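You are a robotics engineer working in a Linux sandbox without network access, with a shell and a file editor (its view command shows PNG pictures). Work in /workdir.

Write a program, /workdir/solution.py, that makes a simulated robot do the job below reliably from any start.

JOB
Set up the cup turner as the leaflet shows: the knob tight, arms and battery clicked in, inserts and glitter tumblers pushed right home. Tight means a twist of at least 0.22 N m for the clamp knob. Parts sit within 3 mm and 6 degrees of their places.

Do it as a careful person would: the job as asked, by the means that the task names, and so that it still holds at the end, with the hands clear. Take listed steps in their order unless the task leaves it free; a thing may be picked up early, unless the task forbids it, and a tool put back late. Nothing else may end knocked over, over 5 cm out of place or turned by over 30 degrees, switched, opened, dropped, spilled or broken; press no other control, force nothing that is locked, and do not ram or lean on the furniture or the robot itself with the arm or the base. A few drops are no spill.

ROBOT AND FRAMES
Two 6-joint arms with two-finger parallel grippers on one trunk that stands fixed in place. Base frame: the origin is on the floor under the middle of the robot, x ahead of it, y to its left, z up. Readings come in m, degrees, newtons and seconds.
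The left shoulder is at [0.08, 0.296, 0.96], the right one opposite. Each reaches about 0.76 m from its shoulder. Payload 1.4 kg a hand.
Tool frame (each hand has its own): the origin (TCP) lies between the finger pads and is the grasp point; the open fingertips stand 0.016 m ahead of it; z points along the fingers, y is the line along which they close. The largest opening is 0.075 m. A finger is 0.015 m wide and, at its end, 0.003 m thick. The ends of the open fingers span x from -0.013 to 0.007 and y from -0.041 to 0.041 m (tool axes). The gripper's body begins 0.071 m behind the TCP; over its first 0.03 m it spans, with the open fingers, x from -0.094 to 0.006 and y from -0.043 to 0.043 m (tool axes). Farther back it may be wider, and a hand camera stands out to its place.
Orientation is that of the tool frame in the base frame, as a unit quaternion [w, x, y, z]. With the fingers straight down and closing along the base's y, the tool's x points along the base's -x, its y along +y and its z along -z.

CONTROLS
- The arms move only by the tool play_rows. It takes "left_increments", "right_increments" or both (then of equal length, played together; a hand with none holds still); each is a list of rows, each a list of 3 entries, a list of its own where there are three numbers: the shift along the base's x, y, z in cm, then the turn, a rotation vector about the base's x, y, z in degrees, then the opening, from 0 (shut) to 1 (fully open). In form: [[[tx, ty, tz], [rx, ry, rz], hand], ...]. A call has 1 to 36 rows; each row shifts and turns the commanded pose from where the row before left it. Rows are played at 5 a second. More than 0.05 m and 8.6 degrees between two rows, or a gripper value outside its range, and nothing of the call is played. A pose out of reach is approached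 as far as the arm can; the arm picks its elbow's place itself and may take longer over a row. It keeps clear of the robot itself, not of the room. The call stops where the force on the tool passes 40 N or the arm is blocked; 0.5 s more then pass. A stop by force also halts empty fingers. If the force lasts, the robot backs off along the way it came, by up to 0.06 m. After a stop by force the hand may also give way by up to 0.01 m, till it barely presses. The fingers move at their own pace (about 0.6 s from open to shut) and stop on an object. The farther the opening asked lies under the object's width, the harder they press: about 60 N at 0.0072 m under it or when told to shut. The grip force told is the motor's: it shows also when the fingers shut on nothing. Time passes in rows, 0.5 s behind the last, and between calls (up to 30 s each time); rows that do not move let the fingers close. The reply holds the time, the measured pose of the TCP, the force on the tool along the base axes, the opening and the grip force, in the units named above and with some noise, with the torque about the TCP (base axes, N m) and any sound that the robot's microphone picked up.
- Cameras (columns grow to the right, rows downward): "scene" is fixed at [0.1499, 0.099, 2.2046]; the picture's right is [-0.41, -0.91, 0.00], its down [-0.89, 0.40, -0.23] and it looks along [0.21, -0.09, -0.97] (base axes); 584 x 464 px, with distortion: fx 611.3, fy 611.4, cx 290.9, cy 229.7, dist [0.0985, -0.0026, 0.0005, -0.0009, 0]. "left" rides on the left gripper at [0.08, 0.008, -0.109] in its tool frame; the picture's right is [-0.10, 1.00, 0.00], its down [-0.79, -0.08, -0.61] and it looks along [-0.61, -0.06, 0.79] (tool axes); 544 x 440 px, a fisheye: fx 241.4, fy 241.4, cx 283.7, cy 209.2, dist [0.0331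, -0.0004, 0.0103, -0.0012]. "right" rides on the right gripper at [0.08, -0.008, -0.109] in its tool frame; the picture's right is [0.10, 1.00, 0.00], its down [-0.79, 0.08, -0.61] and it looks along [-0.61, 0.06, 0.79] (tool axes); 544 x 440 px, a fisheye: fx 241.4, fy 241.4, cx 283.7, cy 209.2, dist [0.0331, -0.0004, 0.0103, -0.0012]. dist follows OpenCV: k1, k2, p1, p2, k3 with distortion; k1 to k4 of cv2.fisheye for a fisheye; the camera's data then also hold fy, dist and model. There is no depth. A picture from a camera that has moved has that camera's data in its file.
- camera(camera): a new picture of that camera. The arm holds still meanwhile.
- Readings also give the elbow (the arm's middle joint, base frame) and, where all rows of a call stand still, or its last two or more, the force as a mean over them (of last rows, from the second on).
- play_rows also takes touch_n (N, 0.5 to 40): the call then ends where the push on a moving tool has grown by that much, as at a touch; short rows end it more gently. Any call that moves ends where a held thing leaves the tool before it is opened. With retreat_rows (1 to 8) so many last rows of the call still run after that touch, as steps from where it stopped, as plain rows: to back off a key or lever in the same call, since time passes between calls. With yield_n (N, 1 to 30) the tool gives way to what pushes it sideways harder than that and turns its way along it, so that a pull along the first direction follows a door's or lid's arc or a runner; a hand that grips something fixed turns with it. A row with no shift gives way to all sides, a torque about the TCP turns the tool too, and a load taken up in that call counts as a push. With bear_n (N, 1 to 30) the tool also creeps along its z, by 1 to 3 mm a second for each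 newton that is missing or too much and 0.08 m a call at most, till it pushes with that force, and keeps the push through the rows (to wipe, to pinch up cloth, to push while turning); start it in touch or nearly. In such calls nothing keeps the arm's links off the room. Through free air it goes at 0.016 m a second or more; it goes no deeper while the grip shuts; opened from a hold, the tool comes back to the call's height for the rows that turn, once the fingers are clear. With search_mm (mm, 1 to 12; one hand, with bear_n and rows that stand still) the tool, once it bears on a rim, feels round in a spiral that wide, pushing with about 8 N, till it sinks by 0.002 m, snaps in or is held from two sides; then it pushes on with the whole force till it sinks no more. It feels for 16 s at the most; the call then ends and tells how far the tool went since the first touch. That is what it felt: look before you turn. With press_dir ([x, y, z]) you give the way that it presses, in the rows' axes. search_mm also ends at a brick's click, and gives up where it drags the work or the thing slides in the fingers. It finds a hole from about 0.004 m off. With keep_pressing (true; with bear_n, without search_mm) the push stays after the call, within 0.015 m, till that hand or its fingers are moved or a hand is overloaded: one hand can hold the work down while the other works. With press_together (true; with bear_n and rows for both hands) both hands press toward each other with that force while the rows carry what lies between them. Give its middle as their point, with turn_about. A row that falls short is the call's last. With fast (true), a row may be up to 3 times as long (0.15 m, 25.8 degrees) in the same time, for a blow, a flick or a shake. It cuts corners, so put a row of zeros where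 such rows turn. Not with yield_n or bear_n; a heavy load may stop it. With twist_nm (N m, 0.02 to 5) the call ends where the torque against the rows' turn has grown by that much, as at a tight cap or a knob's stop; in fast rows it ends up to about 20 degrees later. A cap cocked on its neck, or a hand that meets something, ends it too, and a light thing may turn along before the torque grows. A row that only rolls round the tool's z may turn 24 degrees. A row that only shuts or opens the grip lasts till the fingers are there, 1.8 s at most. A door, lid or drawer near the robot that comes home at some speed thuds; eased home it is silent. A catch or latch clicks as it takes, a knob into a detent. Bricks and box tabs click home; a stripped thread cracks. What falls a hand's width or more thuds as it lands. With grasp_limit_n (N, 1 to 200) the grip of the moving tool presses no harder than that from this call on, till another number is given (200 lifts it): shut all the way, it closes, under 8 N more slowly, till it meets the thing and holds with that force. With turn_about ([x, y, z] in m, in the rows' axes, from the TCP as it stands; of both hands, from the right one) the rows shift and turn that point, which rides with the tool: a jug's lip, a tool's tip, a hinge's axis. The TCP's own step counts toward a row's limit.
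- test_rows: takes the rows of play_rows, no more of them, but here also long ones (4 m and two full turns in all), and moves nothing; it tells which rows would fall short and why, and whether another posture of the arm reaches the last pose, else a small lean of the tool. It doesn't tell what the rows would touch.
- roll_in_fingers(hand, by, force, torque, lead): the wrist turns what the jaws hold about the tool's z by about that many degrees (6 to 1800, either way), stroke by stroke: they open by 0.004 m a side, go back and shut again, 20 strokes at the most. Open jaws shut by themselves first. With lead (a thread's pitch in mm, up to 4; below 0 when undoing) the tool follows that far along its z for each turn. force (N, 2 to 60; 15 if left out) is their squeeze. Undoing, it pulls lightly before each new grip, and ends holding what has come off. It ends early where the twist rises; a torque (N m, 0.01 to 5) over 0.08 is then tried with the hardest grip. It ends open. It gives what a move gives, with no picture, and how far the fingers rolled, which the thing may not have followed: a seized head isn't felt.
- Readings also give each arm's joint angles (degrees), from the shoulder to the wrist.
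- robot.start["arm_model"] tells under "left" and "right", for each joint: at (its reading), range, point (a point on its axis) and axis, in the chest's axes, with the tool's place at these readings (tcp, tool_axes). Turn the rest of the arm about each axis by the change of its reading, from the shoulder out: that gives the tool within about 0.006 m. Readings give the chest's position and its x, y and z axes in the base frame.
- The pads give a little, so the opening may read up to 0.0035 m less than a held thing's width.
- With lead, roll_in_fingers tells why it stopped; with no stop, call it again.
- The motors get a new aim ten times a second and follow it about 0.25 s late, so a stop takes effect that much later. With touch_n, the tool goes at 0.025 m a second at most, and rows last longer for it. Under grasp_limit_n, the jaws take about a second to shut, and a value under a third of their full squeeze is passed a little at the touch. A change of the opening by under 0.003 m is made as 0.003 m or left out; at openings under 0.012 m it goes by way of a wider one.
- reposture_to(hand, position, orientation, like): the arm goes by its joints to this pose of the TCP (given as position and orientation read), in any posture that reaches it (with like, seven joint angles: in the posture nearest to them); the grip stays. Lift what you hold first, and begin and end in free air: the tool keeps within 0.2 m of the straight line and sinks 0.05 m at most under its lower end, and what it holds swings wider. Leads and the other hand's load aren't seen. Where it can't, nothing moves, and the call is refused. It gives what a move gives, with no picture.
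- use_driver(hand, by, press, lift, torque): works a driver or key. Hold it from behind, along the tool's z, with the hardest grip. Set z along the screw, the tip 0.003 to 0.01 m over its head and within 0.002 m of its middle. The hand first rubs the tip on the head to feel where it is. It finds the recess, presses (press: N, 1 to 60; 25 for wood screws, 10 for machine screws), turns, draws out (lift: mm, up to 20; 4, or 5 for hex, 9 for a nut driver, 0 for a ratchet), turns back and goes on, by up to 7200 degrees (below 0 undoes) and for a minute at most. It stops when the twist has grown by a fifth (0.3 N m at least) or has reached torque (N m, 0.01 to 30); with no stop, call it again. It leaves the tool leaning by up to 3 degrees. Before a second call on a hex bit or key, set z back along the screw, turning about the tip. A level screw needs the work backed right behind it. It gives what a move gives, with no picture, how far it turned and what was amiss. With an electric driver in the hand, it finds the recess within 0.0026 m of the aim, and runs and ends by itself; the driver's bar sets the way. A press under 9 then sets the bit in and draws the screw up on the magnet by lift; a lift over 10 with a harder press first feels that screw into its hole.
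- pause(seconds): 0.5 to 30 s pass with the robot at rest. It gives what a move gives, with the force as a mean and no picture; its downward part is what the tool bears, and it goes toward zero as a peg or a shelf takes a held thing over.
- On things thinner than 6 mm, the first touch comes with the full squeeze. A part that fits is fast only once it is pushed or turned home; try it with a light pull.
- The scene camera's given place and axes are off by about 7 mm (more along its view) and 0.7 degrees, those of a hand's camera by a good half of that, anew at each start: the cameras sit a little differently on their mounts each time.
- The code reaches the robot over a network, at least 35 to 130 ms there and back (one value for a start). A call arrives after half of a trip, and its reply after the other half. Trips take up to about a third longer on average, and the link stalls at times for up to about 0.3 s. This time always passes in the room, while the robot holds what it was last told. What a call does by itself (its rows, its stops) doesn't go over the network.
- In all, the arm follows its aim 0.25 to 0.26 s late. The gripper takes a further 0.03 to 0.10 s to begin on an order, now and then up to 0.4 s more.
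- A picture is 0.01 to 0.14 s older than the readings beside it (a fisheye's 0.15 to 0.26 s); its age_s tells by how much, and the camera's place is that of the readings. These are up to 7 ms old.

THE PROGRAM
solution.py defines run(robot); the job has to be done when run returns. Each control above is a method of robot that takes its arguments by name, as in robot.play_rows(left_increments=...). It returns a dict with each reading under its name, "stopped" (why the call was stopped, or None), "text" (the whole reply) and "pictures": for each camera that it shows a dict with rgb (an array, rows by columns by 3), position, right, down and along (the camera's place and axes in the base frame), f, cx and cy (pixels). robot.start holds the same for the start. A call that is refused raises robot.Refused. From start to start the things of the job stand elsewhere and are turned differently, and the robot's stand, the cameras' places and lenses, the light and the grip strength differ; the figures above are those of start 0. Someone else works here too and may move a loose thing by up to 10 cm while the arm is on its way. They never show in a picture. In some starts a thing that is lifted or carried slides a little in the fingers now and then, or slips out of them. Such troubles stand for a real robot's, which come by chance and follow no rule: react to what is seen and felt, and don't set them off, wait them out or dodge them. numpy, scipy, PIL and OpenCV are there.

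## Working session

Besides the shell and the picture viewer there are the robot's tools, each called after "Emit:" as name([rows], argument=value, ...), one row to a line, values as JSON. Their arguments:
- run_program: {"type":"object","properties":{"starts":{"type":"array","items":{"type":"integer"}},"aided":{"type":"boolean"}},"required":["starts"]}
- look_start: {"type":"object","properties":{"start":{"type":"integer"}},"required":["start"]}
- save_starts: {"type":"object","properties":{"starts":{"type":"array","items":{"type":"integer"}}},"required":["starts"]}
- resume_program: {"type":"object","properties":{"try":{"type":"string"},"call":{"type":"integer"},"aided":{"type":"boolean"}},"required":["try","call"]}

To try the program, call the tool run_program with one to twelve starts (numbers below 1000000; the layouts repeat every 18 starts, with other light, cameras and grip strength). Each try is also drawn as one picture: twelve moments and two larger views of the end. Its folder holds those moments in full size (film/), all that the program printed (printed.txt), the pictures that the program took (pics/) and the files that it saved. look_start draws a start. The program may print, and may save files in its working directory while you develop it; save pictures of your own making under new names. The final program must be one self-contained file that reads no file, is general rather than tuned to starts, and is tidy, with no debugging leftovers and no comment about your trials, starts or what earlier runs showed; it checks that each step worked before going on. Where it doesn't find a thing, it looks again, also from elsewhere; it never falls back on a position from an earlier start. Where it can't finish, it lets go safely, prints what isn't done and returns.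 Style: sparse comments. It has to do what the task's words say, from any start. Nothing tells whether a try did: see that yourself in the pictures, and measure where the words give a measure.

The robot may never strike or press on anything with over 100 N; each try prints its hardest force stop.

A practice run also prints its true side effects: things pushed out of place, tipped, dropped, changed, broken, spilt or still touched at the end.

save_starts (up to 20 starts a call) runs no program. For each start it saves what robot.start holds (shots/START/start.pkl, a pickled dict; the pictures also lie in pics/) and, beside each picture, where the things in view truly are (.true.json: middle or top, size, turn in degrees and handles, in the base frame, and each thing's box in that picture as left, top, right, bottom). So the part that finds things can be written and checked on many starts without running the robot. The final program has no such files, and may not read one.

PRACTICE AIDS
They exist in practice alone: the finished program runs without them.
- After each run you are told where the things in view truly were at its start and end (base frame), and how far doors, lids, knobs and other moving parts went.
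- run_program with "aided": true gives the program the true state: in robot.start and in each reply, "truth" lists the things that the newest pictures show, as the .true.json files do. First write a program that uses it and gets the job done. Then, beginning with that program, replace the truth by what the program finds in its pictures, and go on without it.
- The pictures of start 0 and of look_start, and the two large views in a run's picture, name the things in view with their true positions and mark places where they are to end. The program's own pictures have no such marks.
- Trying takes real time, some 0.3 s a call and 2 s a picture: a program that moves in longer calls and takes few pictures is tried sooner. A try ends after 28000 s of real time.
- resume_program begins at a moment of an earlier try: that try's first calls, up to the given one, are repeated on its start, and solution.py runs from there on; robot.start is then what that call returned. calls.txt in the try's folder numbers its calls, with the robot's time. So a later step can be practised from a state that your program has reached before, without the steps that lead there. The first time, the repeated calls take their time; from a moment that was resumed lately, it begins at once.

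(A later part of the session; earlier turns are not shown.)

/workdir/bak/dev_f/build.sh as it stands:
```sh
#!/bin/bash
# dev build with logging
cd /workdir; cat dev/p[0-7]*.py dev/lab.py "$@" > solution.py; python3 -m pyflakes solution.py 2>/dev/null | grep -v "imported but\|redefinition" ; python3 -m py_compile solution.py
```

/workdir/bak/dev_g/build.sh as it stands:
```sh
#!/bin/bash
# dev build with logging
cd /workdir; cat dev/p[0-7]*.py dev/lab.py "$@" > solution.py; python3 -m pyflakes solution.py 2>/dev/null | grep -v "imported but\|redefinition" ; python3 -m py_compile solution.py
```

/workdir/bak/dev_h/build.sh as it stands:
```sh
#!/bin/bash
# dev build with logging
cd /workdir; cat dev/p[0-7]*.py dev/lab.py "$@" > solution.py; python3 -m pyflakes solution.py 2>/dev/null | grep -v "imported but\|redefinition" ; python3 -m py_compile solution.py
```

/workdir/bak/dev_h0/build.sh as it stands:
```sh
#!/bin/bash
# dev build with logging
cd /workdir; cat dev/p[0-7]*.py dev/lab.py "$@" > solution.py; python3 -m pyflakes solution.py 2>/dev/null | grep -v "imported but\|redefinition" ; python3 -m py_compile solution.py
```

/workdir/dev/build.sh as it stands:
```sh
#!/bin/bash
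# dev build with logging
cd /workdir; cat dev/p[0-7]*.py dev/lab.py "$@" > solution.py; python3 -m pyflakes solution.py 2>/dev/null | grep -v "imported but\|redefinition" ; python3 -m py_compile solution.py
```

```bash
cd /workdir && dev/build.sh && cp -r dev bak/dev_i && python3 -c "import ast;ast.parse(open('solution.py').read())" && python3 -m pyflakes solution.py 2>/dev/null | head
```

```text
(no output)
```

Emit:
run_program(starts=[234,237,239,240,242,243,244,245,247,248,250,251], aided=true)

```text
start 234: the program ran to its end; ended at 1594 s after 946 calls; force stops 0; side effects: none; picture: runs/033_start234/film.png
truly, at the start (base frame, m): turner base middle [0.526, 0.105, 0.807], turned -88.0 degrees; turner motor middle [0.586, 0.292, 0.779], turned -88.0 degrees; drip pan middle [0.43, 0.481, 0.756], turned -107.0 degrees; cup insert middle [0.417, 0.38, 0.778], turned -88.0 degrees; glitter tumbler middle [0.544, -0.173, 0.783], turned -88.0 degrees; turner motor middle [0.581, -0.062, 0.779], turned 2.0 degrees; drip pan middle [0.641, -0.32, 0.754], turned -104.0 degrees; cup insert middle [0.433, -0.176, 0.778], turned -88.0 degrees; glitter tumbler middle [0.528, 0.383, 0.783], turned -88.0 degrees; clamp bar middle [0.347, 0.13, 0.753], turned -100.0 degrees; turner arm middle [0.433, 0.274, 0.76], turned -88.0 degrees; turner arm middle [0.443, -0.069, 0.76], turned -88.0 degrees; clamp knob middle [0.314, -0.011, 0.755], turned 86.0 degrees; battery pack middle [0.668, -0.13, 0.763], turned -9.0 degrees; work board middle [0.511, 0.105, 0.744], turned -88.0 degrees; cup rest middle [0.483, 0.382, 0.753], turned -88.0 degrees
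truly, at the end (base frame, m): turner base middle [0.435, 0.099, 0.807], turned -87.0 degrees; turner motor middle [0.485, 0.17, 0.811], turned -87.0 degrees; drip pan middle [0.4, 0.165, 0.773], turned -87.0 degrees; glitter tumbler middle [0.407, 0.165, 0.818], turned -87.0 degrees; turner motor middle [0.49, 0.074, 0.811], turned -87.0 degrees; drip pan middle [0.405, 0.07, 0.773], turned -87.0 degrees; glitter tumbler middle [0.412, 0.07, 0.818], turned -87.0 degrees; clamp bar middle [0.496, 0.122, 0.847], turned -87.0 degrees; turner arm middle [0.416, 0.166, 0.82], turned -87.0 degrees; turner arm middle [0.421, 0.07, 0.82], turned -87.0 degrees; clamp knob middle [0.496, 0.122, 0.862], turned -147.0 degrees; battery pack middle [0.668, -0.13, 0.763], turned -24.0 degrees; cup rest middle [0.483, 0.381, 0.753], turned -88.0 degrees; cup rest middle [0.499, -0.174, 0.753], turned -88.0 degrees
right motor: the right motor didn't go in
battery: there is no way to take the battery
battery: there is no way to take the battery
battery: there is no way to take the battery
battery: there is no way to take the battery
Not done: left tumbler, battery

start 237: the program ran to its end; ended at 1535 s after 970 calls; force stops 0; side effects: none; picture: runs/033_start237/film.png
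truly, at the start (base frame, m): turner base middle [0.528, 0.016, 0.807], turned -91.0 degrees; turner motor middle [0.597, 0.2, 0.779], turned -91.0 degrees; drip pan middle [0.37, 0.386, 0.756], turned 97.0 degrees; cup insert middle [0.431, 0.295, 0.778], turned -91.0 degrees; glitter tumbler middle [0.534, -0.262, 0.783], turned -91.0 degrees; turner motor middle [0.576, -0.154, 0.779], turned -1.0 degrees; drip pan middle [0.373, -0.36, 0.756], turned -95.0 degrees; cup insert middle [0.423, -0.261, 0.778], turned -91.0 degrees; glitter tumbler middle [0.542, 0.294, 0.783], turned -91.0 degrees; clamp bar middle [0.384, 0.063, 0.753], turned -91.0 degrees; turner arm middle [0.443, 0.189, 0.76], turned -91.0 degrees; turner arm middle [0.438, -0.155, 0.76], turned -91.0 degrees; clamp knob middle [0.322, -0.132, 0.755], turned 82.0 degrees; battery pack middle [0.331, -0.237, 0.761], turned 179.0 degrees; cup rest middle [0.489, -0.262, 0.753], turned -91.0 degrees; work board middle [0.513, 0.016, 0.744], turned -91.0 degrees
truly, at the end (base frame, m): turner base middle [0.442, 0.053, 0.807], turned -92.0 degrees; turner motor middle [0.497, 0.119, 0.811], turned -92.0 degrees; drip pan middle [0.412, 0.122, 0.773], turned 88.0 degrees; glitter tumbler middle [0.42, 0.122, 0.818], turned -92.0 degrees; turner motor middle [0.494, 0.023, 0.811], turned -92.0 degrees; drip pan middle [0.409, 0.026, 0.773], turned -92.0 degrees; glitter tumbler middle [0.416, 0.026, 0.818], turned -92.0 degrees; clamp bar middle [0.505, 0.071, 0.847], turned -92.0 degrees; turner arm middle [0.428, 0.121, 0.82], turned -92.0 degrees; turner arm middle [0.425, 0.026, 0.82], turned -92.0 degrees; clamp knob middle [0.504, 0.071, 0.862], turned -123.0 degrees; battery pack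 middle [0.5, -0.041, 0.786], turned -92.0 degrees; cup rest middle [0.49, -0.262, 0.753], turned -91.0 degrees; cup rest middle [0.497, 0.295, 0.753], turned -91.0 degrees
The cup turner is set up.

start 239: the program ran to its end; ended at 952 s after 511 calls; force stops 1, the hardest at 40 N; side effects: none; picture: runs/033_start239/film.png
truly, at the start (base frame, m): turner base middle [0.424, 0.026, 0.807], turned -90.0 degrees; turner motor middle [0.491, 0.211, 0.779], turned -90.0 degrees; drip pan middle [0.458, 0.426, 0.756], turned -21.0 degrees; cup insert middle [0.324, 0.305, 0.778], turned -90.0 degrees; glitter tumbler middle [0.433, -0.252, 0.783], turned -90.0 degrees; turner motor middle [0.473, -0.143, 0.779], turned 0.0 degrees; drip pan middle [0.501, -0.385, 0.756], turned 29.0 degrees; cup insert middle [0.322, -0.251, 0.778], turned -90.0 degrees; glitter tumbler middle [0.435, 0.304, 0.783], turned -90.0 degrees; clamp bar middle [0.279, 0.072, 0.753], turned -90.0 degrees; turner arm middle [0.337, 0.199, 0.76], turned -90.0 degrees; turner arm middle [0.336, -0.145, 0.76], turned -90.0 degrees; clamp knob middle [0.21, -0.077, 0.755], turned 76.0 degrees; battery pack middle [0.27, -0.354, 0.763], turned -2.0 degrees; cup rest middle [0.388, -0.252, 0.753], turned -90.0 degrees; work board middle [0.409, 0.026, 0.744], turned -90.0 degrees
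truly, at the end (base frame, m): turner base middle [0.405, -0.01, 0.807], turned -87.0 degrees; turner motor middle [0.455, 0.061, 0.811], turned -87.0 degrees; drip pan middle [0.488, 0.415, 0.756], turned -23.0 degrees; cup insert middle [0.324, 0.305, 0.778], turned -90.0 degrees; glitter tumbler middle [0.426, -0.255, 0.783], turned -91.0 degrees; turner motor middle [0.46, -0.035, 0.811], turned -87.0 degrees; drip pan middle [0.501, -0.385, 0.756], turned 29.0 degrees; cup insert middle [0.321, -0.252, 0.778], turned -91.0 degrees; glitter tumbler middle [0.435, 0.304, 0.783], turned -90.0 degrees; clamp bar middle [0.467, 0.013, 0.847], turned -86.0 degrees; turner arm middle [0.337, 0.199, 0.76], turned -90.0 degrees; turner arm middle [0.336, -0.145, 0.76], turned -90.0 degrees; clamp knob middle [0.466, 0.013, 0.862], turned 179.0 degrees; battery pack middle [0.472, -0.098, 0.787], turned -87.0 degrees; cup rest middle [0.387, -0.254, 0.753], turned -91.0 degrees; cup rest middle [0.39, 0.304, 0.753], turned -90.0 degrees
left drip pan: the left hand was held up on its way
left drip pan: the left hand was held up on its way
left drip pan: the left hand was held up on its way
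left drip pan: the left hand was held up on its way
right drip pan: the left hand was held up on its way
right drip pan: the left hand was held up on its way
right drip pan: the left hand was held up on its way
right drip pan: the left hand was held up on its way
left arm: the left hand was held up on its way
left arm: the left hand was held up on its way
left arm: the left hand was held up on its way
left arm: the left hand was held up on its way
right arm: the left hand was held up (stopped in row 3 (left hand): the force on the tool passed its limit at 40 N (the readings are from after the stop); the commanded pose is now the measured one)
right arm: there is no way to take the arm
right arm: there is no way to take the arm
right arm: there is no way to take the arm
Not done: left drip pan, right drip pan, left arm, right arm, left insert, right insert, left tumbler, right tumbler

start 240: the program ran to its end; ended at 1614 s after 999 calls; force stops 0; side effects: none; picture: runs/033_start240/film.png
truly, at the start (base frame, m): turner base middle [0.495, 0.166, 0.807], turned 176.0 degrees; turner motor middle [0.553, 0.318, 0.779], turned -92.0 degrees; drip pan middle [0.353, 0.539, 0.756], turned -174.0 degrees; cup insert middle [0.389, 0.417, 0.778], turned -92.0 degrees; glitter tumbler middle [0.482, -0.142, 0.783], turned -92.0 degrees; turner motor middle [0.526, -0.035, 0.779], turned -2.0 degrees; drip pan middle [0.299, 0.095, 0.756], turned 164.0 degrees; cup insert middle [0.371, -0.139, 0.778], turned -92.0 degrees; glitter tumbler middle [0.5, 0.413, 0.783], turned -92.0 degrees; clamp bar middle [0.293, 0.248, 0.751], turned 95.0 degrees; turner arm middle [0.399, 0.31, 0.76], turned -92.0 degrees; turner arm middle [0.388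, -0.033, 0.76], turned -92.0 degrees; clamp knob middle [0.264, -0.052, 0.755], turned -90.0 degrees; battery pack middle [0.448, -0.218, 0.763], turned -9.0 degrees; cup rest middle [0.455, 0.415, 0.753], turned -92.0 degrees; cup rest middle [0.437, -0.141, 0.753], turned -92.0 degrees
truly, at the end (base frame, m): turner base middle [0.431, 0.069, 0.807], turned -95.0 degrees; turner motor middle [0.489, 0.133, 0.811], turned -95.0 degrees; drip pan middle [0.405, 0.139, 0.773], turned 85.0 degrees; glitter tumbler middle [0.412, 0.139, 0.818], turned -95.0 degrees; turner motor middle [0.481, 0.037, 0.811], turned -95.0 degrees; drip pan middle [0.396, 0.044, 0.773], turned 85.0 degrees; glitter tumbler middle [0.404, 0.044, 0.818], turned -95.0 degrees; clamp bar middle [0.495, 0.084, 0.847], turned -95.0 degrees; turner arm middle [0.413, 0.043, 0.82], turned -95.0 degrees; turner arm middle [0.421, 0.138, 0.82], turned -95.0 degrees; clamp knob middle [0.494, 0.084, 0.862], turned 24.0 degrees; battery pack middle [0.485, -0.028, 0.786], turned -95.0 degrees; cup rest middle [0.455, 0.415, 0.753], turned -92.0 degrees; cup rest middle [0.438, -0.142, 0.753], turned -92.0 degrees
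The cup turner is set up.

start 242: the program ran to its end; ended at 1387 s after 874 calls; force stops 0; side effects: none; picture: runs/033_start242/film.png
truly, at the start (base frame, m): turner base middle [0.426, 0.065, 0.807], turned -91.0 degrees; turner motor middle [0.494, 0.249, 0.779], turned -91.0 degrees; drip pan middle [0.344, 0.483, 0.756], turned 9.0 degrees; cup insert middle [0.328, 0.344, 0.778], turned -91.0 degrees; glitter tumbler middle [0.432, -0.213, 0.783], turned -91.0 degrees; turner motor middle [0.474, -0.105, 0.779], turned -1.0 degrees; drip pan middle [0.254, -0.297, 0.756], turned -84.0 degrees; cup insert middle [0.321, -0.212, 0.778], turned -91.0 degrees; glitter tumbler middle [0.439, 0.343, 0.783], turned -91.0 degrees; clamp bar middle [0.281, 0.112, 0.753], turned -91.0 degrees; turner arm middle [0.341, 0.238, 0.76], turned -91.0 degrees; turner arm middle [0.336, -0.106, 0.76], turned -91.0 degrees; clamp knob middle [0.22, -0.065, 0.754], turned -126.0 degrees; battery pack middle [0.551, -0.125, 0.763], turned 16.0 degrees; cup rest middle [0.394, 0.343, 0.753], turned -91.0 degrees; work board middle [0.411, 0.065, 0.744], turned -91.0 degrees
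truly, at the end (base frame, m): turner base middle [0.427, 0.065, 0.807], turned -91.0 degrees; turner motor middle [0.481, 0.132, 0.811], turned -91.0 degrees; drip pan middle [0.396, 0.133, 0.773], turned -91.0 degrees; glitter tumbler middle [0.403, 0.133, 0.818], turned -91.0 degrees; turner motor middle [0.48, 0.036, 0.811], turned -91.0 degrees; drip pan middle [0.395, 0.037, 0.773], turned 90.0 degrees; glitter tumbler middle [0.402, 0.037, 0.818], turned -91.0 degrees; clamp bar middle [0.49, 0.084, 0.847], turned 89.0 degrees; clamp knob middle [0.489, 0.084, 0.862], turned -39.0 degrees; battery pack middle [0.488, -0.028, 0.786], turned -91.0 degrees; cup rest middle [0.395, 0.343, 0.753], turned -91.0 degrees; cup rest middle [0.387, -0.213, 0.753], turned -91.0 degrees
The cup turner is set up.

start 243: the program ran to its end; ended at 1490 s after 927 calls; force stops 0; side effects: none; picture: runs/033_start243/film.png
truly, at the start (base frame, m): turner base middle [0.432, 0.08, 0.807], turned -176.0 degrees; turner motor middle [0.482, 0.227, 0.779], turned -91.0 degrees; drip pan middle [0.437, 0.437, 0.756], turned -3.0 degrees; cup insert middle [0.318, 0.324, 0.778], turned -91.0 degrees; glitter tumbler middle [0.415, -0.235, 0.783], turned -91.0 degrees; turner motor middle [0.458, -0.127, 0.779], turned -1.0 degrees; drip pan middle [0.424, -0.347, 0.756], turned 56.0 degrees; cup insert middle [0.304, -0.232, 0.778], turned -91.0 degrees; glitter tumbler middle [0.429, 0.321, 0.783], turned -91.0 degrees; clamp bar middle [0.268, 0.092, 0.753], turned -91.0 degrees; turner arm middle [0.329, 0.218, 0.76], turned -91.0 degrees; turner arm middle [0.32, -0.126, 0.76], turned -91.0 degrees; clamp knob middle [0.235, -0.017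, 0.758], turned 101.0 degrees; battery pack middle [0.567, -0.24, 0.761], turned -1.0 degrees; cup rest middle [0.37, -0.233, 0.753], turned -91.0 degrees; work board middle [0.397, 0.044, 0.744], turned -91.0 degrees
truly, at the end (base frame, m): turner base middle [0.441, 0.035, 0.807], turned -94.0 degrees; turner motor middle [0.5, 0.099, 0.811], turned -94.0 degrees; drip pan middle [0.415, 0.105, 0.773], turned -94.0 degrees; glitter tumbler middle [0.423, 0.105, 0.818], turned -94.0 degrees; turner motor middle [0.492, 0.003, 0.811], turned -94.0 degrees; drip pan middle [0.407, 0.009, 0.773], turned 86.0 degrees; glitter tumbler middle [0.415, 0.009, 0.818], turned -94.0 degrees; clamp bar middle [0.505, 0.05, 0.847], turned 86.0 degrees; clamp knob middle [0.505, 0.05, 0.862], turned -131.0 degrees; battery pack middle [0.496, -0.061, 0.787], turned -94.0 degrees; cup rest middle [0.384, 0.322, 0.753], turned -91.0 degrees; cup rest middle [0.371, -0.234, 0.753], turned -92.0 degrees
The cup turner is set up.

start 244: the program ran to its end; ended at 1904 s after 1257 calls; force stops 0; side effects: none; picture: runs/033_start244/film.png
truly, at the start (base frame, m): turner base middle [0.532, -0.024, 0.807], turned -90.0 degrees; turner motor middle [0.598, 0.161, 0.779], turned -90.0 degrees; drip pan middle [0.432, 0.402, 0.755], turned -119.0 degrees; cup insert middle [0.432, 0.254, 0.778], turned -90.0 degrees; glitter tumbler middle [0.54, -0.302, 0.783], turned -90.0 degrees; turner motor middle [0.581, -0.193, 0.779], turned 0.0 degrees; drip pan middle [0.673, -0.377, 0.756], turned -179.0 degrees; cup insert middle [0.429, -0.302, 0.778], turned -90.0 degrees; glitter tumbler middle [0.543, 0.254, 0.783], turned -90.0 degrees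; clamp bar middle [0.387, 0.022, 0.753], turned -90.0 degrees; turner arm middle [0.445, 0.148, 0.76], turned -90.0 degrees; turner arm middle [0.443, -0.196, 0.76], turned -90.0 degrees; clamp knob middle [0.397, -0.144, 0.758], turned 75.0 degrees; battery pack middle [0.328, -0.273, 0.76], turned 180.0 degrees; cup rest middle [0.498, 0.254, 0.753], turned -90.0 degrees; work board middle [0.517, -0.024, 0.744], turned -90.0 degrees
truly, at the end (base frame, m): turner base middle [0.427, 0.006, 0.807], turned -93.0 degrees; turner motor middle [0.484, 0.071, 0.811], turned -93.0 degrees; drip pan middle [0.399, 0.075, 0.773], turned -93.0 degrees; glitter tumbler middle [0.407, 0.075, 0.818], turned -93.0 degrees; turner motor middle [0.479, -0.024, 0.811], turned -93.0 degrees; drip pan middle [0.395, -0.02, 0.773], turned 87.0 degrees; glitter tumbler middle [0.402, -0.02, 0.818], turned -93.0 degrees; clamp bar middle [0.491, 0.023, 0.847], turned -93.0 degrees; turner arm middle [0.415, 0.075, 0.82], turned -93.0 degrees; turner arm middle [0.41, -0.021, 0.82], turned -93.0 degrees; clamp knob middle [0.49, 0.023, 0.862], turned 86.0 degrees; battery pack middle [0.485, -0.089, 0.786], turned -93.0 degrees; cup rest middle [0.496, -0.302, 0.753], turned -90.0 degrees; cup rest middle [0.498, 0.253, 0.753], turned -90.0 degrees
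left arm: the left arm didn't go in
left arm: the left arm didn't go in
left arm: the left arm didn't go in
battery: the base has been moved
The cup turner is set up.

start 245: the program ran to its end; ended at 1392 s after 919 calls; force stops 0; side effects: none; picture: runs/033_start245/film.png
truly, at the start (base frame, m): turner base middle [0.442, 0.114, 0.807], turned 89.0 degrees; turner motor middle [0.491, 0.277, 0.779], turned -90.0 degrees; drip pan middle [0.401, 0.505, 0.756], turned 5.0 degrees; cup insert middle [0.324, 0.37, 0.778], turned -90.0 degrees; glitter tumbler middle [0.435, -0.186, 0.783], turned -90.0 degrees; turner motor middle [0.475, -0.077, 0.779], turned 0.0 degrees; drip pan middle [0.589, -0.294, 0.755], turned 171.0 degrees; cup insert middle [0.324, -0.186, 0.778], turned -90.0 degrees; glitter tumbler middle [0.435, 0.37, 0.783], turned -90.0 degrees; clamp bar middle [0.25, 0.127, 0.753], turned 75.0 degrees; turner arm middle [0.337, 0.264, 0.76], turned -90.0 degrees; turner arm middle [0.338, -0.08, 0.76], turned -90.0 degrees; clamp knob middle [0.268, 0.014, 0.758], turned 61.0 degrees; battery pack middle [0.537, -0.108, 0.763], turned 27.0 degrees; cup rest middle [0.39, 0.37, 0.753], turned -90.0 degrees; work board middle [0.41, 0.092, 0.744], turned -90.0 degrees
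truly, at the end (base frame, m): turner base middle [0.431, 0.086, 0.807], turned -85.0 degrees; turner motor middle [0.479, 0.158, 0.811], turned -85.0 degrees; drip pan middle [0.394, 0.15, 0.773], turned -85.0 degrees; glitter tumbler middle [0.401, 0.151, 0.818], turned -85.0 degrees; turner motor middle [0.486, 0.062, 0.811], turned -85.0 degrees; drip pan middle [0.401, 0.055, 0.773], turned 95.0 degrees; glitter tumbler middle [0.409, 0.055, 0.818], turned -85.0 degrees; clamp bar middle [0.492, 0.11, 0.847], turned 95.0 degrees; turner arm middle [0.41, 0.152, 0.82], turned -85.0 degrees; turner arm middle [0.418, 0.056, 0.82], turned -85.0 degrees; clamp knob middle [0.491, 0.111, 0.862], turned 110.0 degrees; battery pack middle [0.501, 0.0, 0.787], turned -85.0 degrees; cup rest middle [0.39, 0.37, 0.753], turned -90.0 degrees; cup rest middle [0.39, -0.185, 0.753], turned -90.0 degrees
The cup turner is set up.

start 247: the program ran to its end; ended at 326 s after 178 calls; force stops 0; side effects: none; picture: runs/033_start247/film.png
truly, at the start (base frame, m): turner base middle [0.442, 0.019, 0.807], turned 177.0 degrees; turner motor middle [0.456, 0.206, 0.779], turned -91.0 degrees; drip pan middle [0.385, 0.411, 0.756], turned -53.0 degrees; cup insert middle [0.291, 0.301, 0.778], turned -91.0 degrees; glitter tumbler middle [0.395, -0.256, 0.783], turned -91.0 degrees; turner motor middle [0.436, -0.148, 0.779], turned -1.0 degrees; drip pan middle [0.503, -0.395, 0.756], turned -102.0 degrees; cup insert middle [0.284, -0.255, 0.778], turned -91.0 degrees; glitter tumbler middle [0.402, 0.3, 0.783], turned -91.0 degrees; clamp bar middle [0.207, 0.113, 0.753], turned -98.0 degrees; turner arm middle [0.303, 0.195, 0.76],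 turned -91.0 degrees; turner arm middle [0.299, -0.149, 0.76], turned -91.0 degrees; clamp knob middle [0.219, -0.087, 0.758], turned -162.0 degrees; battery pack middle [0.529, -0.297, 0.763], turned 4.0 degrees; cup rest middle [0.35, -0.256, 0.753], turned -91.0 degrees; work board middle [0.373, 0.022, 0.744], turned -91.0 degrees
truly, at the end (base frame, m): turner base middle [0.418, 0.019, 0.807], turned -92.0 degrees; turner motor middle [0.473, 0.085, 0.811], turned -92.0 degrees; drip pan middle [0.385, 0.411, 0.756], turned -53.0 degrees; cup insert middle [0.291, 0.301, 0.778], turned -91.0 degrees; glitter tumbler middle [0.395, -0.256, 0.783], turned -91.0 degrees; turner motor middle [0.471, -0.011, 0.811], turned -92.0 degrees; drip pan middle [0.503, -0.395, 0.756], turned -102.0 degrees; cup insert middle [0.284, -0.255, 0.778], turned -91.0 degrees; glitter tumbler middle [0.402, 0.3, 0.783], turned -91.0 degrees; clamp bar middle [0.207, 0.113, 0.753], turned -98.0 degrees; turner arm middle [0.303, 0.195, 0.76], turned -91.0 degrees; turner arm middle [0.299, -0.149, 0.76], turned -91.0 degrees; clamp knob middle [0.219, -0.087, 0.758], turned -162.0 degrees; battery pack middle [0.529, -0.297, 0.763], turned 4.0 degrees; cup rest middle [0.35, -0.256, 0.753], turned -91.0 degrees; cup rest middle [0.357, 0.3, 0.753], turned -91.0 degrees
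clamp bar: there is no way to take the bar
clamp bar: there is no way to take the bar
clamp bar: there is no way to take the bar
clamp bar: there is no way to take the bar
Stopped: dev stop
Not done: clamp bar, clamp knob, left drip pan, right drip pan, left arm, right arm, left insert, right insert, left tumbler, right tumbler, battery

start 248: the program ran to its end; ended at 1520 s after 985 calls; force stops 0; side effects: none; picture: runs/033_start248/film.png
truly, at the start (base frame, m): turner base middle [0.476, 0.086, 0.807], turned 86.0 degrees; turner motor middle [0.55, 0.257, 0.779], turned -89.0 degrees; drip pan middle [0.521, 0.473, 0.756], turned 81.0 degrees; cup insert middle [0.382, 0.348, 0.778], turned -89.0 degrees; glitter tumbler middle [0.499, -0.207, 0.783], turned -89.0 degrees; turner motor middle [0.538, -0.097, 0.779], turned 1.0 degrees; drip pan middle [0.642, -0.106, 0.756], turned -177.0 degrees; cup insert middle [0.388, -0.208, 0.778], turned -89.0 degrees; glitter tumbler middle [0.493, 0.349, 0.783], turned -89.0 degrees; clamp bar middle [0.308, 0.098, 0.753], turned -107.0 degrees; turner arm middle [0.397, 0.242, 0.76], turned -89.0 degrees; turner arm middle [0.4, -0.102, 0.76], turned -89.0 degrees; clamp knob middle [0.305, -0.069, 0.758], turned 149.0 degrees; battery pack middle [0.49, -0.291, 0.763], turned -53.0 degrees; cup rest middle [0.448, 0.349, 0.753], turned -89.0 degrees; work board middle [0.471, 0.071, 0.744], turned -89.0 degrees
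truly, at the end (base frame, m): turner base middle [0.44, 0.086, 0.807], turned -92.0 degrees; turner motor middle [0.495, 0.151, 0.811], turned -92.0 degrees; drip pan middle [0.411, 0.155, 0.773], turned 88.0 degrees; glitter tumbler middle [0.418, 0.154, 0.818], turned -92.0 degrees; turner motor middle [0.492, 0.055, 0.811], turned -92.0 degrees; drip pan middle [0.407, 0.059, 0.773], turned -92.0 degrees; glitter tumbler middle [0.414, 0.059, 0.818], turned -92.0 degrees; clamp bar middle [0.503, 0.104, 0.847], turned -92.0 degrees; turner arm middle [0.426, 0.154, 0.82], turned -92.0 degrees; turner arm middle [0.423, 0.058, 0.82], turned -92.0 degrees; clamp knob middle [0.502, 0.103, 0.862], turned 162.0 degrees; battery pack middle [0.498, -0.009, 0.786], turned -92.0 degrees; cup rest middle [0.449, 0.349, 0.753], turned -89.0 degrees; cup rest middle [0.455, -0.207, 0.753], turned -89.0 degrees
The cup turner is set up.

start 250: the program ran to its end; ended at 1390 s after 872 calls; force stops 0; side effects: turner arm1 on the floor; picture: runs/033_start250/film.png
truly, at the start (base frame, m): turner base middle [0.511, 0.073, 0.807], turned -90.0 degrees; turner motor middle [0.577, 0.258, 0.779], turned -90.0 degrees; drip pan middle [0.416, 0.486, 0.756], turned 123.0 degrees; cup insert middle [0.411, 0.351, 0.778], turned -90.0 degrees; glitter tumbler middle [0.52, -0.205, 0.783], turned -90.0 degrees; turner motor middle [0.56, -0.096, 0.779], turned 0.0 degrees; drip pan middle [0.411, -0.321, 0.756], turned -25.0 degrees; cup insert middle [0.409, -0.205, 0.778], turned -90.0 degrees; glitter tumbler middle [0.522, 0.351, 0.783], turned -90.0 degrees; clamp bar middle [0.366, 0.118, 0.753], turned -90.0 degrees; turner arm middle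 [0.424, 0.245, 0.76], turned -90.0 degrees; turner arm middle [0.423, -0.099, 0.76], turned -90.0 degrees; clamp knob middle [0.338, -0.053, 0.758], turned -177.0 degrees; battery pack middle [0.637, -0.266, 0.763], turned 17.0 degrees; work board middle [0.496, 0.073, 0.744], turned -90.0 degrees; cup rest middle [0.477, 0.351, 0.753], turned -90.0 degrees
truly, at the end (base frame, m): turner base middle [0.405, 0.098, 0.807], turned -84.0 degrees; turner motor middle [0.451, 0.171, 0.811], turned -84.0 degrees; drip pan middle [0.366, 0.162, 0.773], turned 96.0 degrees; cup insert middle [0.41, 0.351, 0.778], turned -90.0 degrees; glitter tumbler middle [0.52, -0.205, 0.783], turned -90.0 degrees; turner motor middle [0.461, 0.076, 0.811], turned -84.0 degrees; drip pan middle [0.377, 0.066, 0.773], turned -84.0 degrees; cup insert middle [0.409, -0.205, 0.778], turned -90.0 degrees; glitter tumbler middle [0.521, 0.351, 0.783], turned -90.0 degrees; clamp bar middle [0.465, 0.124, 0.847], turned -84.0 degrees; turner arm middle [0.397, 0.36, 0.012], turned -9.0 degrees; turner arm middle [0.422, -0.099, 0.76], turned -90.0 degrees; clamp knob middle [0.465, 0.125, 0.862], turned 169.0 degrees; battery pack middle [0.636, -0.266, 0.763], turned 166.0 degrees; cup rest middle [0.476, 0.351, 0.753], turned -90.0 degrees; cup rest middle [0.475, -0.205, 0.753], turned -90.0 degrees
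right motor: the right motor didn't go in
left arm: the base has been moved
left arm: the arm is nowhere to be seen
left arm: the arm is nowhere to be seen
left arm: the arm is nowhere to be seen
Stopped: dev stop
Not done: left arm, right arm, left insert, right insert, left tumbler, right tumbler, battery

start 251: the program ran to its end; ended at 1591 s after 1011 calls; force stops 0; side effects: none; picture: runs/033_start251/film.png
truly, at the start (base frame, m): turner base middle [0.524, -0.027, 0.807], turned -89.0 degrees; turner motor middle [0.585, 0.159, 0.779], turned -89.0 degrees; drip pan middle [0.427, 0.378, 0.756], turned 56.0 degrees; cup insert middle [0.416, 0.248, 0.778], turned -89.0 degrees; glitter tumbler middle [0.54, -0.305, 0.783], turned -89.0 degrees; turner motor middle [0.578, -0.195, 0.779], turned 1.0 degrees; drip pan middle [0.401, -0.42, 0.756], turned 161.0 degrees; cup insert middle [0.429, -0.307, 0.778], turned -89.0 degrees; glitter tumbler middle [0.527, 0.251, 0.783], turned -89.0 degrees; clamp bar middle [0.376, 0.04, 0.753], turned 89.0 degrees; turner arm middle [0.432, 0.143, 0.76], turned -89.0 degrees; turner arm middle [0.44, -0.201, 0.76], turned -89.0 degrees; clamp knob middle [0.327, -0.031, 0.75], turned 69.0 degrees; battery pack middle [0.641, -0.213, 0.763], turned 23.0 degrees; cup rest middle [0.495, -0.306, 0.753], turned -89.0 degrees; work board middle [0.509, -0.028, 0.744], turned -89.0 degrees
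truly, at the end (base frame, m): turner base middle [0.423, -0.042, 0.807], turned -89.0 degrees; turner motor middle [0.474, 0.027, 0.811], turned -89.0 degrees; drip pan middle [0.389, 0.025, 0.773], turned 91.0 degrees; glitter tumbler middle [0.397, 0.025, 0.818], turned -89.0 degrees; turner motor middle [0.476, -0.069, 0.811], turned -89.0 degrees; drip pan middle [0.392, -0.07, 0.773], turned -89.0 degrees; glitter tumbler middle [0.399, -0.07, 0.818], turned -88.0 degrees; clamp bar middle [0.485, -0.021, 0.847], turned 91.0 degrees; turner arm middle [0.405, 0.026, 0.82], turned -89.0 degrees; turner arm middle [0.408, -0.07, 0.82], turned -89.0 degrees; clamp knob middle [0.484, -0.021, 0.862], turned 41.0 degrees; battery pack middle [0.487, -0.133, 0.786], turned -89.0 degrees; cup rest middle [0.496, -0.303, 0.753], turned -88.0 degrees; cup rest middle [0.483, 0.25, 0.753], turned -89.0 degrees
left motor: the bar fell from the right hand
left tumbler: the red fell from the right hand
The cup turner is set up.
```

```bash
cd /workdir; python3 dev/show.py 33_234 0 9999 -1 | cut -c1-170 | awk '$1+0>740' ; echo; python3 dev/show.py 33_239 0 9999 -1 | cut -c1-170 | grep -v -E "HOME|TIME" | head -32; echo; python3 dev/show.py 33_250 0 9999 -1 | cut -c1-170 | tail -16
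```

```text
762 SLID right insert travel 52.8 offsets -1.0 0.5 1.1
765 SITS right insert 0.44 offsets -0.0 0.3 0.2 True False
765 HOME right insert
765 TIME right insert 1220.2
817 SLID left tumbler travel 96.8 offsets 2.2 1.5 0.2
820 SITS left tumbler 0.58 offsets 1.3 0.2 1.1 True False
820 HOME left tumbler
820 TIME left tumbler 1293.5
873 SLID right tumbler travel 98.6 offsets 2.5 1.5 0.7
876 SITS right tumbler 0.57 offsets 1.0 0.6 0.8 True False
876 HOME right tumbler
876 TIME right tumbler 1368.3
876 TROUBLE battery there is no way to take the battery
901 TROUBLE battery there is no way to take the battery
935 TROUBLE battery there is no way to take the battery
939 TROUBLE battery there is no way to take the battery
939 SKIP battery
943 TIME battery 1587.8
945 TRUTH end [435.0 99.0 748.0|0.0 0.0 3.0] base [ 0. 0. 59.] y0 t0; motor [54. 68. 63.] y0 t90; pan [-31. 68. 25.] y0 t0; tumbler [-25. 67. 70.] y0 t90; motor [ 54. -28
945 END cpu 1312 calls 946

25 SURVEY base 1.46 rest 0.96 rest 0.83 red 1.29 blue 1.28 insert 1.45 insert 1.39 pan 1.38 pan 1.24 motor 1.51 motor 1.49 battery 1.34 bar 1.45 arm 1.52 arm 1.49 knob 0.
46 CORNER [1 1 0] 60
 hop False short -0.3
73 SLID left motor travel 4.9 offsets 0.5 0.0 1.0
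76 SITS left motor 0.56 offsets 0.2 0.6 0.2 True False
94 CORNER [ 1 -1 0] 60
 hop False short -0.1
120 SLID right motor travel 4.3 offsets -0.2 0.7 1.3
123 SITS right motor 0.51 offsets 1.0 0.9 0.7 True False
 hop False short -2.7
162 SLID clamp bar travel 9.9 offsets -0.0 1.3 0.6
165 SITS clamp bar 0.74 offsets -0.7 1.1 1.6 True False
 hop False short 5.1
228 SLID clamp knob travel 15.8 offsets 4.7 1.4 1.1
231 SITS clamp knob 0.74 offsets 4.0 0.1 0.7 True False
231 TURN left t9/y43 120
 #333 t605 play l 18 {'twist_nm': 0.2} [485.8 34. 883.5] F [ 7.8 -4.2 2.1] w28.6 g54 stopped in row 7 (left hand): the torque grew by the amount asked
349 SITS clamp knob 0.08 offsets -0.3 0.9 1.8 True True
351 TROUBLE left drip pan the left hand was held up on its way
355 TROUBLE left drip pan the left hand was held up on its way
359 TROUBLE left drip pan the left hand was held up on its way
363 TROUBLE left drip pan the left hand was held up on its way
363 SKIP left drip pan
367 SKIP2 the left hand was held up on its way
369 TROUBLE right drip pan the left hand was held up on its way
371 TROUBLE right drip pan the left hand was held up on its way
373 TROUBLE right drip pan the left hand was held up on its way
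375 TROUBLE right drip pan the left hand was held up on its way
375 SKIP right drip pan
377 SKIP2 the left hand was held up on its way
379 TROUBLE left arm the left hand was held up on its way
383 TROUBLE left arm the left hand was held up on its way

 hop [0. 0.2 2.7] short 39.9
 hop [-0. 2.5 -0.2] short 38.1
 hop [ 0. -2.5 0.2] short 38.0
 hop [-0.1 -0.5 -5. ] short 37.5
 hop [0.1 0.5 5. ] short 40.8
586 TROUBLE left arm the base has been moved
 #588 t959 play l 1 [ 268. 471.3 1000.8] F [1.1 3.1 0.4] w33.8 g0 {'heard': 'thud'}
 #589 t960 play l 6 [ 267. 472.1 1050.5] F [-1.3 -3. -2.5] w33.8 g0 {'heard': 'thud'}
661 TROUBLE left arm the arm is nowhere to be seen
733 TROUBLE left arm the arm is nowhere to be seen
801 TROUBLE left arm the arm is nowhere to be seen
801 SKIP left arm
869 SKIP2 the arm is nowhere to be seen
869 TIME left arm 1384.9
871 TRUTH end [405.0 98.0 748.0|0.0 0.0 6.0] base [ 0. 0. 59.] y0 t0; motor [53. 68. 63.] y0 t90; pan [-32. 68. 25.] y-180 t0; insert [ 31. 251. 30.] y-6 t90; tumbler [ 8
871 END cpu 423 calls 872
```

```bash
cd /workdir && python3 dev/show.py 33_239 333 372 2 | cut -c1-230; cat dev/p3_hand.py | sed -n 95,338p
```

```text
 #333 t605 play l 18 {'twist_nm': 0.2} [485.8 34. 883.5] F [ 7.8 -4.2 2.1] w28.6 g54 stopped in row 7 (left hand): the torque grew by the amount asked
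 #334 t606 play l 2 [486.3 35.7 881.6] F [-7. -2.3 4.6] w28.6 g54
 #335 t607 play l 2 [486. 35.5 881.4] F [-1.1 -3.3 7.9] w28.6 g54
 #336 t608 play l 2 [486. 35.8 881.4] F [-0.5 -3.5 9. ] w28.6 g54
 #337 t609 play l 2 [485.8 35.3 881.6] F [-2.2 -2.5 6.8] w28.6 g53
 #338 t610 play l 2 [485.8 35.3 881.7] F [-2.7 -1.3 7.5] w28.6 g53
 #339 t611 play l 2 [485.8 35.4 881.8] F [-3.7 0.1 5.5] w28.6 g54
 #340 t612 play l 2 [485.9 35.5 881.8] F [ 1. -4.9 8.5] w28.6 g54
 #341 t613 play l 2 [485.6 35.8 882. ] F [ 5. -7.3 10.4] w28.6 g54
 #342 t614 play l 2 [485.7 35.7 881.7] F [-8.5 1.3 4. ] w28.6 g53
 stroke 18 w28.6 turned 59 Mz 0.52 0.12 0.22 0.27 0.26 0.31 0.31 0.31 0.50 0.42
 #343 t616 play l 3 [485.3 35.9 882.9] F [ 5.6 -6.1 3.1] w28.6 g54
 #344 t617 play l 1 [485.9 35.3 882.5] F [-3.9 1.9 -0.4] w43.7 g0
 #345 t618 play l 6 [517.9 17.3 938.4] F [-6.8 4.7 -3.1] w43.7 g0
 look #347 left q0.28 corr [0.0 0.0 0.0|0.0 0.0 0.0] base:516/0.23 motor:119/0.12 motor:127/0.10 bar:156/0.09
 sought base q0.23 moved [0.0 0.0 0.0|0.0 0.0 0.0] err [-11.7 0.1 1.1] y-91.0 t0
 sought knob q0.08 moved [0.0 0.0 0.0|0.0 0.0 0.0] true(base) [ 62.7 20.1 114. ] err [-0.3 -0.1 0.3] t0
 look #348 left q0.59 corr [5.1 1.6 1.1|-0.1 0.2 0.1]
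 sought base q0.58 moved [0.8 0.6 -0.1|0.0 0.1 -0.2] err [-10.8 0.6 1. ] y-91.0 t0
 relocate base 1 stayed 1.10 found 1.20 [0.2 -0.1 -0.5|-0.0 0.0 0.0]
 look #349 left q0.59 corr [0.1 0.1 -0.0|0.0 -0.0 -0.0]
 sought knob q0.57 moved [-0.2 -0.0 0.1|-0.1 -0.2 0.2] true(base) [ 62.7 20.1 114. ] err [-1. 0. -0.1] t0
 relocate knob 1 stayed 1.12 found 1.03 [-1.9 1.7 0.9|12.3 13.4 4.1]
349 SITS clamp knob 0.08 offsets -0.3 0.9 1.8 True True
349 HOME clamp knob
349 TIME clamp knob 618.4
349 PLAN pan 5.3 [('left', 't19/y-1', '[-3.4 0.0 13.9|0.0 160.0 0.0]', (0.008), 0)]
 #351 t636 play l 15 [490.7 415.7 786.2] F [1.3 1. 1.5] w73.6 g0
351 TROUBLE left drip pan the left hand was held up on its way
 #352 t638 play l 5 [518.6 401.3 787.5] F [-4.3 -0.3 1.2] w73.6 g0
 #355 t644 play l 21 [423.5 55.2 887.8] F [ 1. 0.1 -2.7] w73.6 g0
355 TROUBLE left drip pan the left hand was held up on its way
 #356 t645 play l 5 [453.8 39.6 889.7] F [-4. 1.6 0. ] w73.6 g0
 #359 t647 play l 4 [424. 53.7 887.8] F [ 3.7 -2. -1.7] w73.6 g0
359 TROUBLE left drip pan the left hand was held up on its way
 #360 t649 play l 5 [452.5 38.5 889.1] F [-3.9 1.7 0.3] w73.6 g0
 #363 t651 play l 4 [423.7 54.1 890.1] F [ 3.4 -1.4 -1. ] w73.6 g0
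363 TROUBLE left drip pan the left hand was held up on its way
363 SKIP left drip pan
 #364 t652 play l 5 [453.4 39.2 891.9] F [-4.5 1.8 1.2] w73.6 g0
 #367 t654 play l 4 [424.2 55.2 888.5] F [ 4.8 -2.9 -2.3] w73.6 g0
367 SKIP2 the left hand was held up on its way
367 TIME left drip pan 654.5
367 PLAN pan 5.3 [('right', 't19/y-1', '[-3.4 0.0 13.9|0.0 160.0 0.0]', (0.008), 0)]
 #369 t659 play l 14 [297.9 474.2 963. ] F [-3.2 -4. -2.3] w73.6 g0
369 TROUBLE right drip pan the left hand was held up on its way
 #371 t660 play l 4 [297.5 475.1 960.6] F [ 0.3 -0.9 -3. ] w73.6 g0
371 TROUBLE right drip pan the left hand was held up on its way

    def memory(self, read):
        distance, angle = gap(read, self.anchor)
        return np.exp(-distance / 0.15 - angle / 60)

    def basis(self, read, memory):
        q, p, R = self.linkage.inverse(read), read[:3, 3], read[:3, :3]
        _, P, A = self.linkage.forward(q)
        J = np.vstack([np.cross(A, p - P).T, A.T])
        room = np.block([[np.eye(3), np.cross(np.eye(3), p - self.PIVOT).T], [np.zeros((3, 3)), np.eye(3)]])
        return np.hstack([J, J * self.linkage.loads(q), block_diag(R, R), room, memory * np.eye(6)])

    def error(self, read):
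        return self.basis(read, self.memory(read)) @ self.state

    def true(self, read):
        e = self.error(read)
        return pose(read[:3, 3] + e[:3], rot(e[3:]) @ read[:3, :3])

    def reading(self, true):
        read = true
        for _ in range(3):
            e = self.error(read)
            read = pose(true[:3, 3] - e[:3], rot(-e[3:]) @ true[:3, :3])
        return read

    def joints(self, true):
        """About what the joints read when the tool is at one true pose or many."""
        room = pose(self.PIVOT) @ exp6(self.state[self.ROOM]) @ pose(-self.PIVOT)
        q = self.linkage.inverse(inv(room) @ true @ inv(exp6(self.state[12:18])))
        return q - self.state[:6] - self.state[6:12] * self.linkage.loads(q)

    def doubt(self, read):
        """The spread of the true pose, in the tool's axes."""
        memory = self.memory(read)
        B = block_diag(read[:3, :3].T, read[:3, :3].T) @ self.basis(read, memory)
        return np.linalg.cholesky(B @ self.cover @ B.T + np.diag(self.LOCAL ** 2) * (1.3 - memory ** 2))

    def learn(self, read, true, cover):
        fade = np.r_[np.ones(24), np.full(6, min(self.memory(read), 0.85))]
        self.state, self.anchor = self.state * fade, read
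        self.cover = self.cover * np.outer(fade, fade) + np.diag(np.r_[np.zeros(24), self.LOCAL ** 2] * (1 - fade ** 2))
        B, R = self.basis(read, 1.0), block_diag(true[:3, :3], true[:3, :3])
        gain = self.cover @ B.T @ np.linalg.inv(B @ self.cover @ B.T + R @ cover @ R.T)
        self.state = self.state + gain @ (np.r_[true[:3, 3] - read[:3, 3], rotvec(true @ inv(read))] - B @ self.state)
        self.cover = self.cover - gain @ B @ self.cover


class Link:
    """The line to the robot; keeps the newest readings, and whether a catch was heard to take."""

    def __init__(self, robot):
        self.robot, self.last, self.clicked = robot, robot.start, False

    def call(self, name, **arguments):
        try:
            reply = getattr(self.robot, name)(**arguments)
        except self.robot.Refused as refusal:
            raise Trouble("the robot refused a move (%s)" % refusal)
        if "left_position" in reply:
            self.last = reply
        for sound in re.findall("snap|click|pop", str(reply.get("heard"))):
            self.clicked = sound != "pop"
        return reply


class Hand:
    """One arm. Poses given to it are true poses in the room; aim is its command in the motors' terms."""

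    def __init__(self, link, side):
        self.link, self.side, self.sign = link, side, 1 if side == "left" else -1
        self.linkage = Linkage(link.last, side)
        self.calibration = Calibration(self.linkage)
        self.told_mount = inv(self.linkage.tool) @ camera_pose(link.last["pictures"][side])
        self.mount = self.told_mount
        self.update()
        self.aim = self.read
        self.opening = min(self.width / FULL_WIDTH, 1.0)
        self.held, self.held_width, self.held_at = None, None, None
        self.shunned = []

    def update(self):
        readings = self.link.last
        w, x, y, z = readings[self.side + "_orientation"]
        self.read = pose(readings[self.side + "_position"], Rotation.from_quat([x, y, z, w]).as_matrix())
        self.T = self.calibration.true(self.read)
        self.width = readings[self.side + "_width"]
        self.load, self.twist = norm(readings[self.side + "_ft_force"]), readings[self.side + "_torque"][2]

    def rows(self, aims):
        return [[((b - a)[:3, 3] * 100).tolist(), (rotvec(b @ inv(a)) / DEG).tolist(), float(self.opening)]
                for a, b in zip(aims, aims[1:])]

    def may(self, path):
        """Whether the robot would let the arm through these poses."""
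        picks = np.unique(np.linspace(len(path) - 1, 0, 34).astype(int))
        rows = self.rows([self.aim] + [self.calibration.reading(path[k]) for k in picks])
        return "fall short" not in self.link.call("test_rows", **{self.side + "_increments": rows})["text"]

    def play(self, aims, rest=0, beside=None, **options):
        """Run through these commanded poses, one row each; beside is another hand with its last command."""
        aims = list(aims) + [aims[-1] if len(aims) else self.aim] * rest
        plans = {self: aims}
        if beside:
            plans[beside[0]] = [blend(beside[0].aim, beside[1], (k + 1) / len(aims)) for k in range(len(aims))]
        for first in range(0, len(aims), 36):
            batches = {hand: [hand.aim] + plan[first:first + 36] for hand, plan in plans.items()}
            rows = {hand.side + "_increments": hand.rows(batch) for hand, batch in batches.items()}
            reply = self.link.call("play_rows", **rows, **options)
            if any("out of reach" in key for key in reply):
                reply["stopped"] = reply["stopped"] or "out of reach"
            for hand, batch in batches.items():
                hand.update()
                hand.aim = hand.read if reply["stopped"] else batch[-1]
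            if self.held and ("left the tool" in (reply["stopped"] or "") or self.width < self.held_width - 6 * MM):
                part = self.drop()
                part.lost, part.T = True, moved(part.T, min(0, TABLE_LEVEL + 0.08 - part.T[2, 3]) * EZ)
                raise Trouble("the %s fell from the %s hand" % (part.kind, self.side))
            if reply["stopped"] and not options:
                raise Trouble("the %s hand was held up (%s)" % (self.side, reply["stopped"]))
            if reply["stopped"]:
                break
        return reply

    def hold(self, part):
        part.attach(self)
        self.held, self.held_width, self.held_at = part, self.width, part.local

    def drop(self):
        part, self.held = self.held, None
        part.attach(None)
        return part

    def rows_along(self, path, speed):
        """Poses along a path of commanded poses, at speed (m per row), gentle at both ends."""
        path = [self.aim] + list(path)
        lengths = [max(d / speed, a / min(7.5, speed * 400)) for d, a in map(gap, path, path[1:])]
        marks = np.r_[0, np.cumsum(lengths) + 1e-9 * np.arange(1, len(path))]
        pace = np.ones(int(np.ceil(marks[-1] + 1.2)) if marks[-1] > 1 else 1)
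        pace[[0, -1]] = 0.4
        aims = []
        for s in np.cumsum(pace) / pace.sum() * marks[-1]:
            k = min(np.searchsorted(marks, s), len(path) - 1)
            aims.append(blend(path[k - 1], path[k], (s - marks[k - 1]) / (marks[k] - marks[k - 1])))
        return aims

    def go(self, *path, speed=0.03, rest=0, **options):
        return self.play(self.rows_along([self.calibration.reading(T) for T in path], speed), rest, **options)

    def follow(self, path, speed):
        """Go along a path, keeping the lead that the command has over the tool."""
        lead = inv(self.read) @ self.aim
        return self.play(self.rows_along([self.calibration.reading(T) @ lead for T in path], speed))

    def step(self, by, speed=0.012):
        return self.play(self.rows_along([moved(self.aim, by)], speed))

    def rise(self, height, speed=0.012):
        """Go straight up, by that much or as far as the arm reaches."""
        heights = np.linspace(0.4, 1, 4) * height
        short = self.reaches(np.array([moved(self.T, h * EZ) for h in heights])) < 0
        self.step(heights[max(np.argmax(np.r_[short, True]) - 1, 0)] * EZ, speed)

    def creep(self, T, way, marks):
        """Come up to T along way by these marks (mm short of it), steering by the readings against the friction."""
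        for left in marks:
            error = T[:3, 3] - way * left * MM - self.T[:3, 3]
            along = way * (error @ way)
            aim = pose(self.aim[:3, 3] + 0.9 * along + 0.7 * (error - along),
                       rot(0.6 * rotvec(T @ inv(self.T))) @ self.aim[:3, :3])
            self.play(self.rows_along([aim], 0.012))

    def strained(self, aim, force, point):
        """The command under which the soft joints, at rest under aim, press with this force at that point."""
        q = self.linkage.inverse(aim)
        _, points, axes = self.linkage.forward(q)
        return self.linkage.forward(q + (axes * np.cross(point - points, force)).sum(1) / STIFFNESS)[0]

    def relax(self):
        self.play(self.rows_along([self.read], 0.006))

    def preshape(self, width):
        self.opening = float(np.clip(width / FULL_WIDTH, 0, 1))

    def jaws(self, width):
        self.preshape(width)
        self.play([self.aim])

    def picture(self):
        time.sleep(0.4)  # pictures lag behind the readings
        picture = self.link.call("camera", camera=self.side)["pictures"][self.side]
        view = View(picture, camera_pose(picture))
        view.hand, view.read, view.width = self, view.T @ inv(self.told_mount), self.width
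        return view

    def place(self, view):
        view.T = self.calibration.true(view.read) @ self.mount
        view.own = gripper_parts(inv(self.mount), view.width, view) + [new_part("neck", inv(self.mount), view)]

    def find_mount(self, views):
        """Measure where the camera sits on the hand from the outlines of the fingers."""
        backdrop, sigma = new_part("backdrop", np.eye(4)), spread((3, 3, 6), 0.25)
        fingers = [gripper_parts(np.eye(4), view.width) for view in views]
        camera = copy.copy(views[0])
        camera.T, camera.own = self.told_mount, []
        locate(camera, camera, fingers[0][:2], fingers[0] + [backdrop], sigma)
        edge_sets = []
        for view, parts in zip(views, fingers):
            camera.smooth = view.smooth
            edge_sets.append(Edges(camera, parts[:2], parts + [backdrop], 4))
            edge_sets[-1].weight[edge_sets[-1].sides[:, 0] == edge_sets[-1].sides[:, 1]] = 0
        adjust(edge_sets, {camera: (self.told_mount, sigma)})
        self.mount = camera.T

    def reaches(self, T):
        """Degrees to spare in the tightest joint, or mm to the robot's own body if less; for one pose or many."""
        q = self.calibration.joints(T)
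        room = np.minimum(q - self.linkage.range[:, 0], self.linkage.range[:, 1] - q).min(-1) / DEG
        T = self.linkage.forward(q)[0]
        centres = BODY_BALLS[:, :3] @ np.swapaxes(T[..., :3, :3], -1, -2) + T[..., None, :3, 3]
        gaps = []
        for middle, half, radius in (PLATFORM, (self.linkage.points[0], (0, 0, 0.04), 0.055)):
            out = np.abs(centres - middle) - half
            gaps.append(norm(np.maximum(out, 0), axis=-1) - radius - BODY_BALLS[:, 3] - 5 * MM)
        bend = q[..., 2] / DEG - 20
        return np.minimum(np.minimum(room, np.where(bend > -2, bend, -90)), np.min(gaps, (0, -1)) / MM)

    def balls(self, T):
        """Centres of the balls that cover the arm, for one pose or many."""
        P = self.linkage.forward(self.linkage.inverse(T))[1]
        links = [P[..., j, :] + (P[..., j + 1, :] - P[..., j, :]) * k / 5 for j, n in ((1, 5), (2, 6)) for k in range(n)]
        return np.stack(links + [T[..., :3, :3] @ p + T[..., :3, 3] for p in HAND_BALLS], -2)

    def bulk(self):
        return gripper_parts(self.T, self.width) + [new_part("wrist", self.T)] + [self.held] * bool(self.held)

    def skin(self):
        own = np.vstack([finger_skin(max(self.width, self.opening * FULL_WIDTH)), BODY_SKIN])
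        return np.vstack([own, apply(self.held.local, SKINS[self.held.kind])]) if self.held else own


def apart(a, b):
    """The gap between two arms, given their balls."""
    return (norm(a[..., None, :] - b[..., None, :, :], axis=-1) - BALL_RADII - BALL_RADII[:, None]).min((-1, -2))
```

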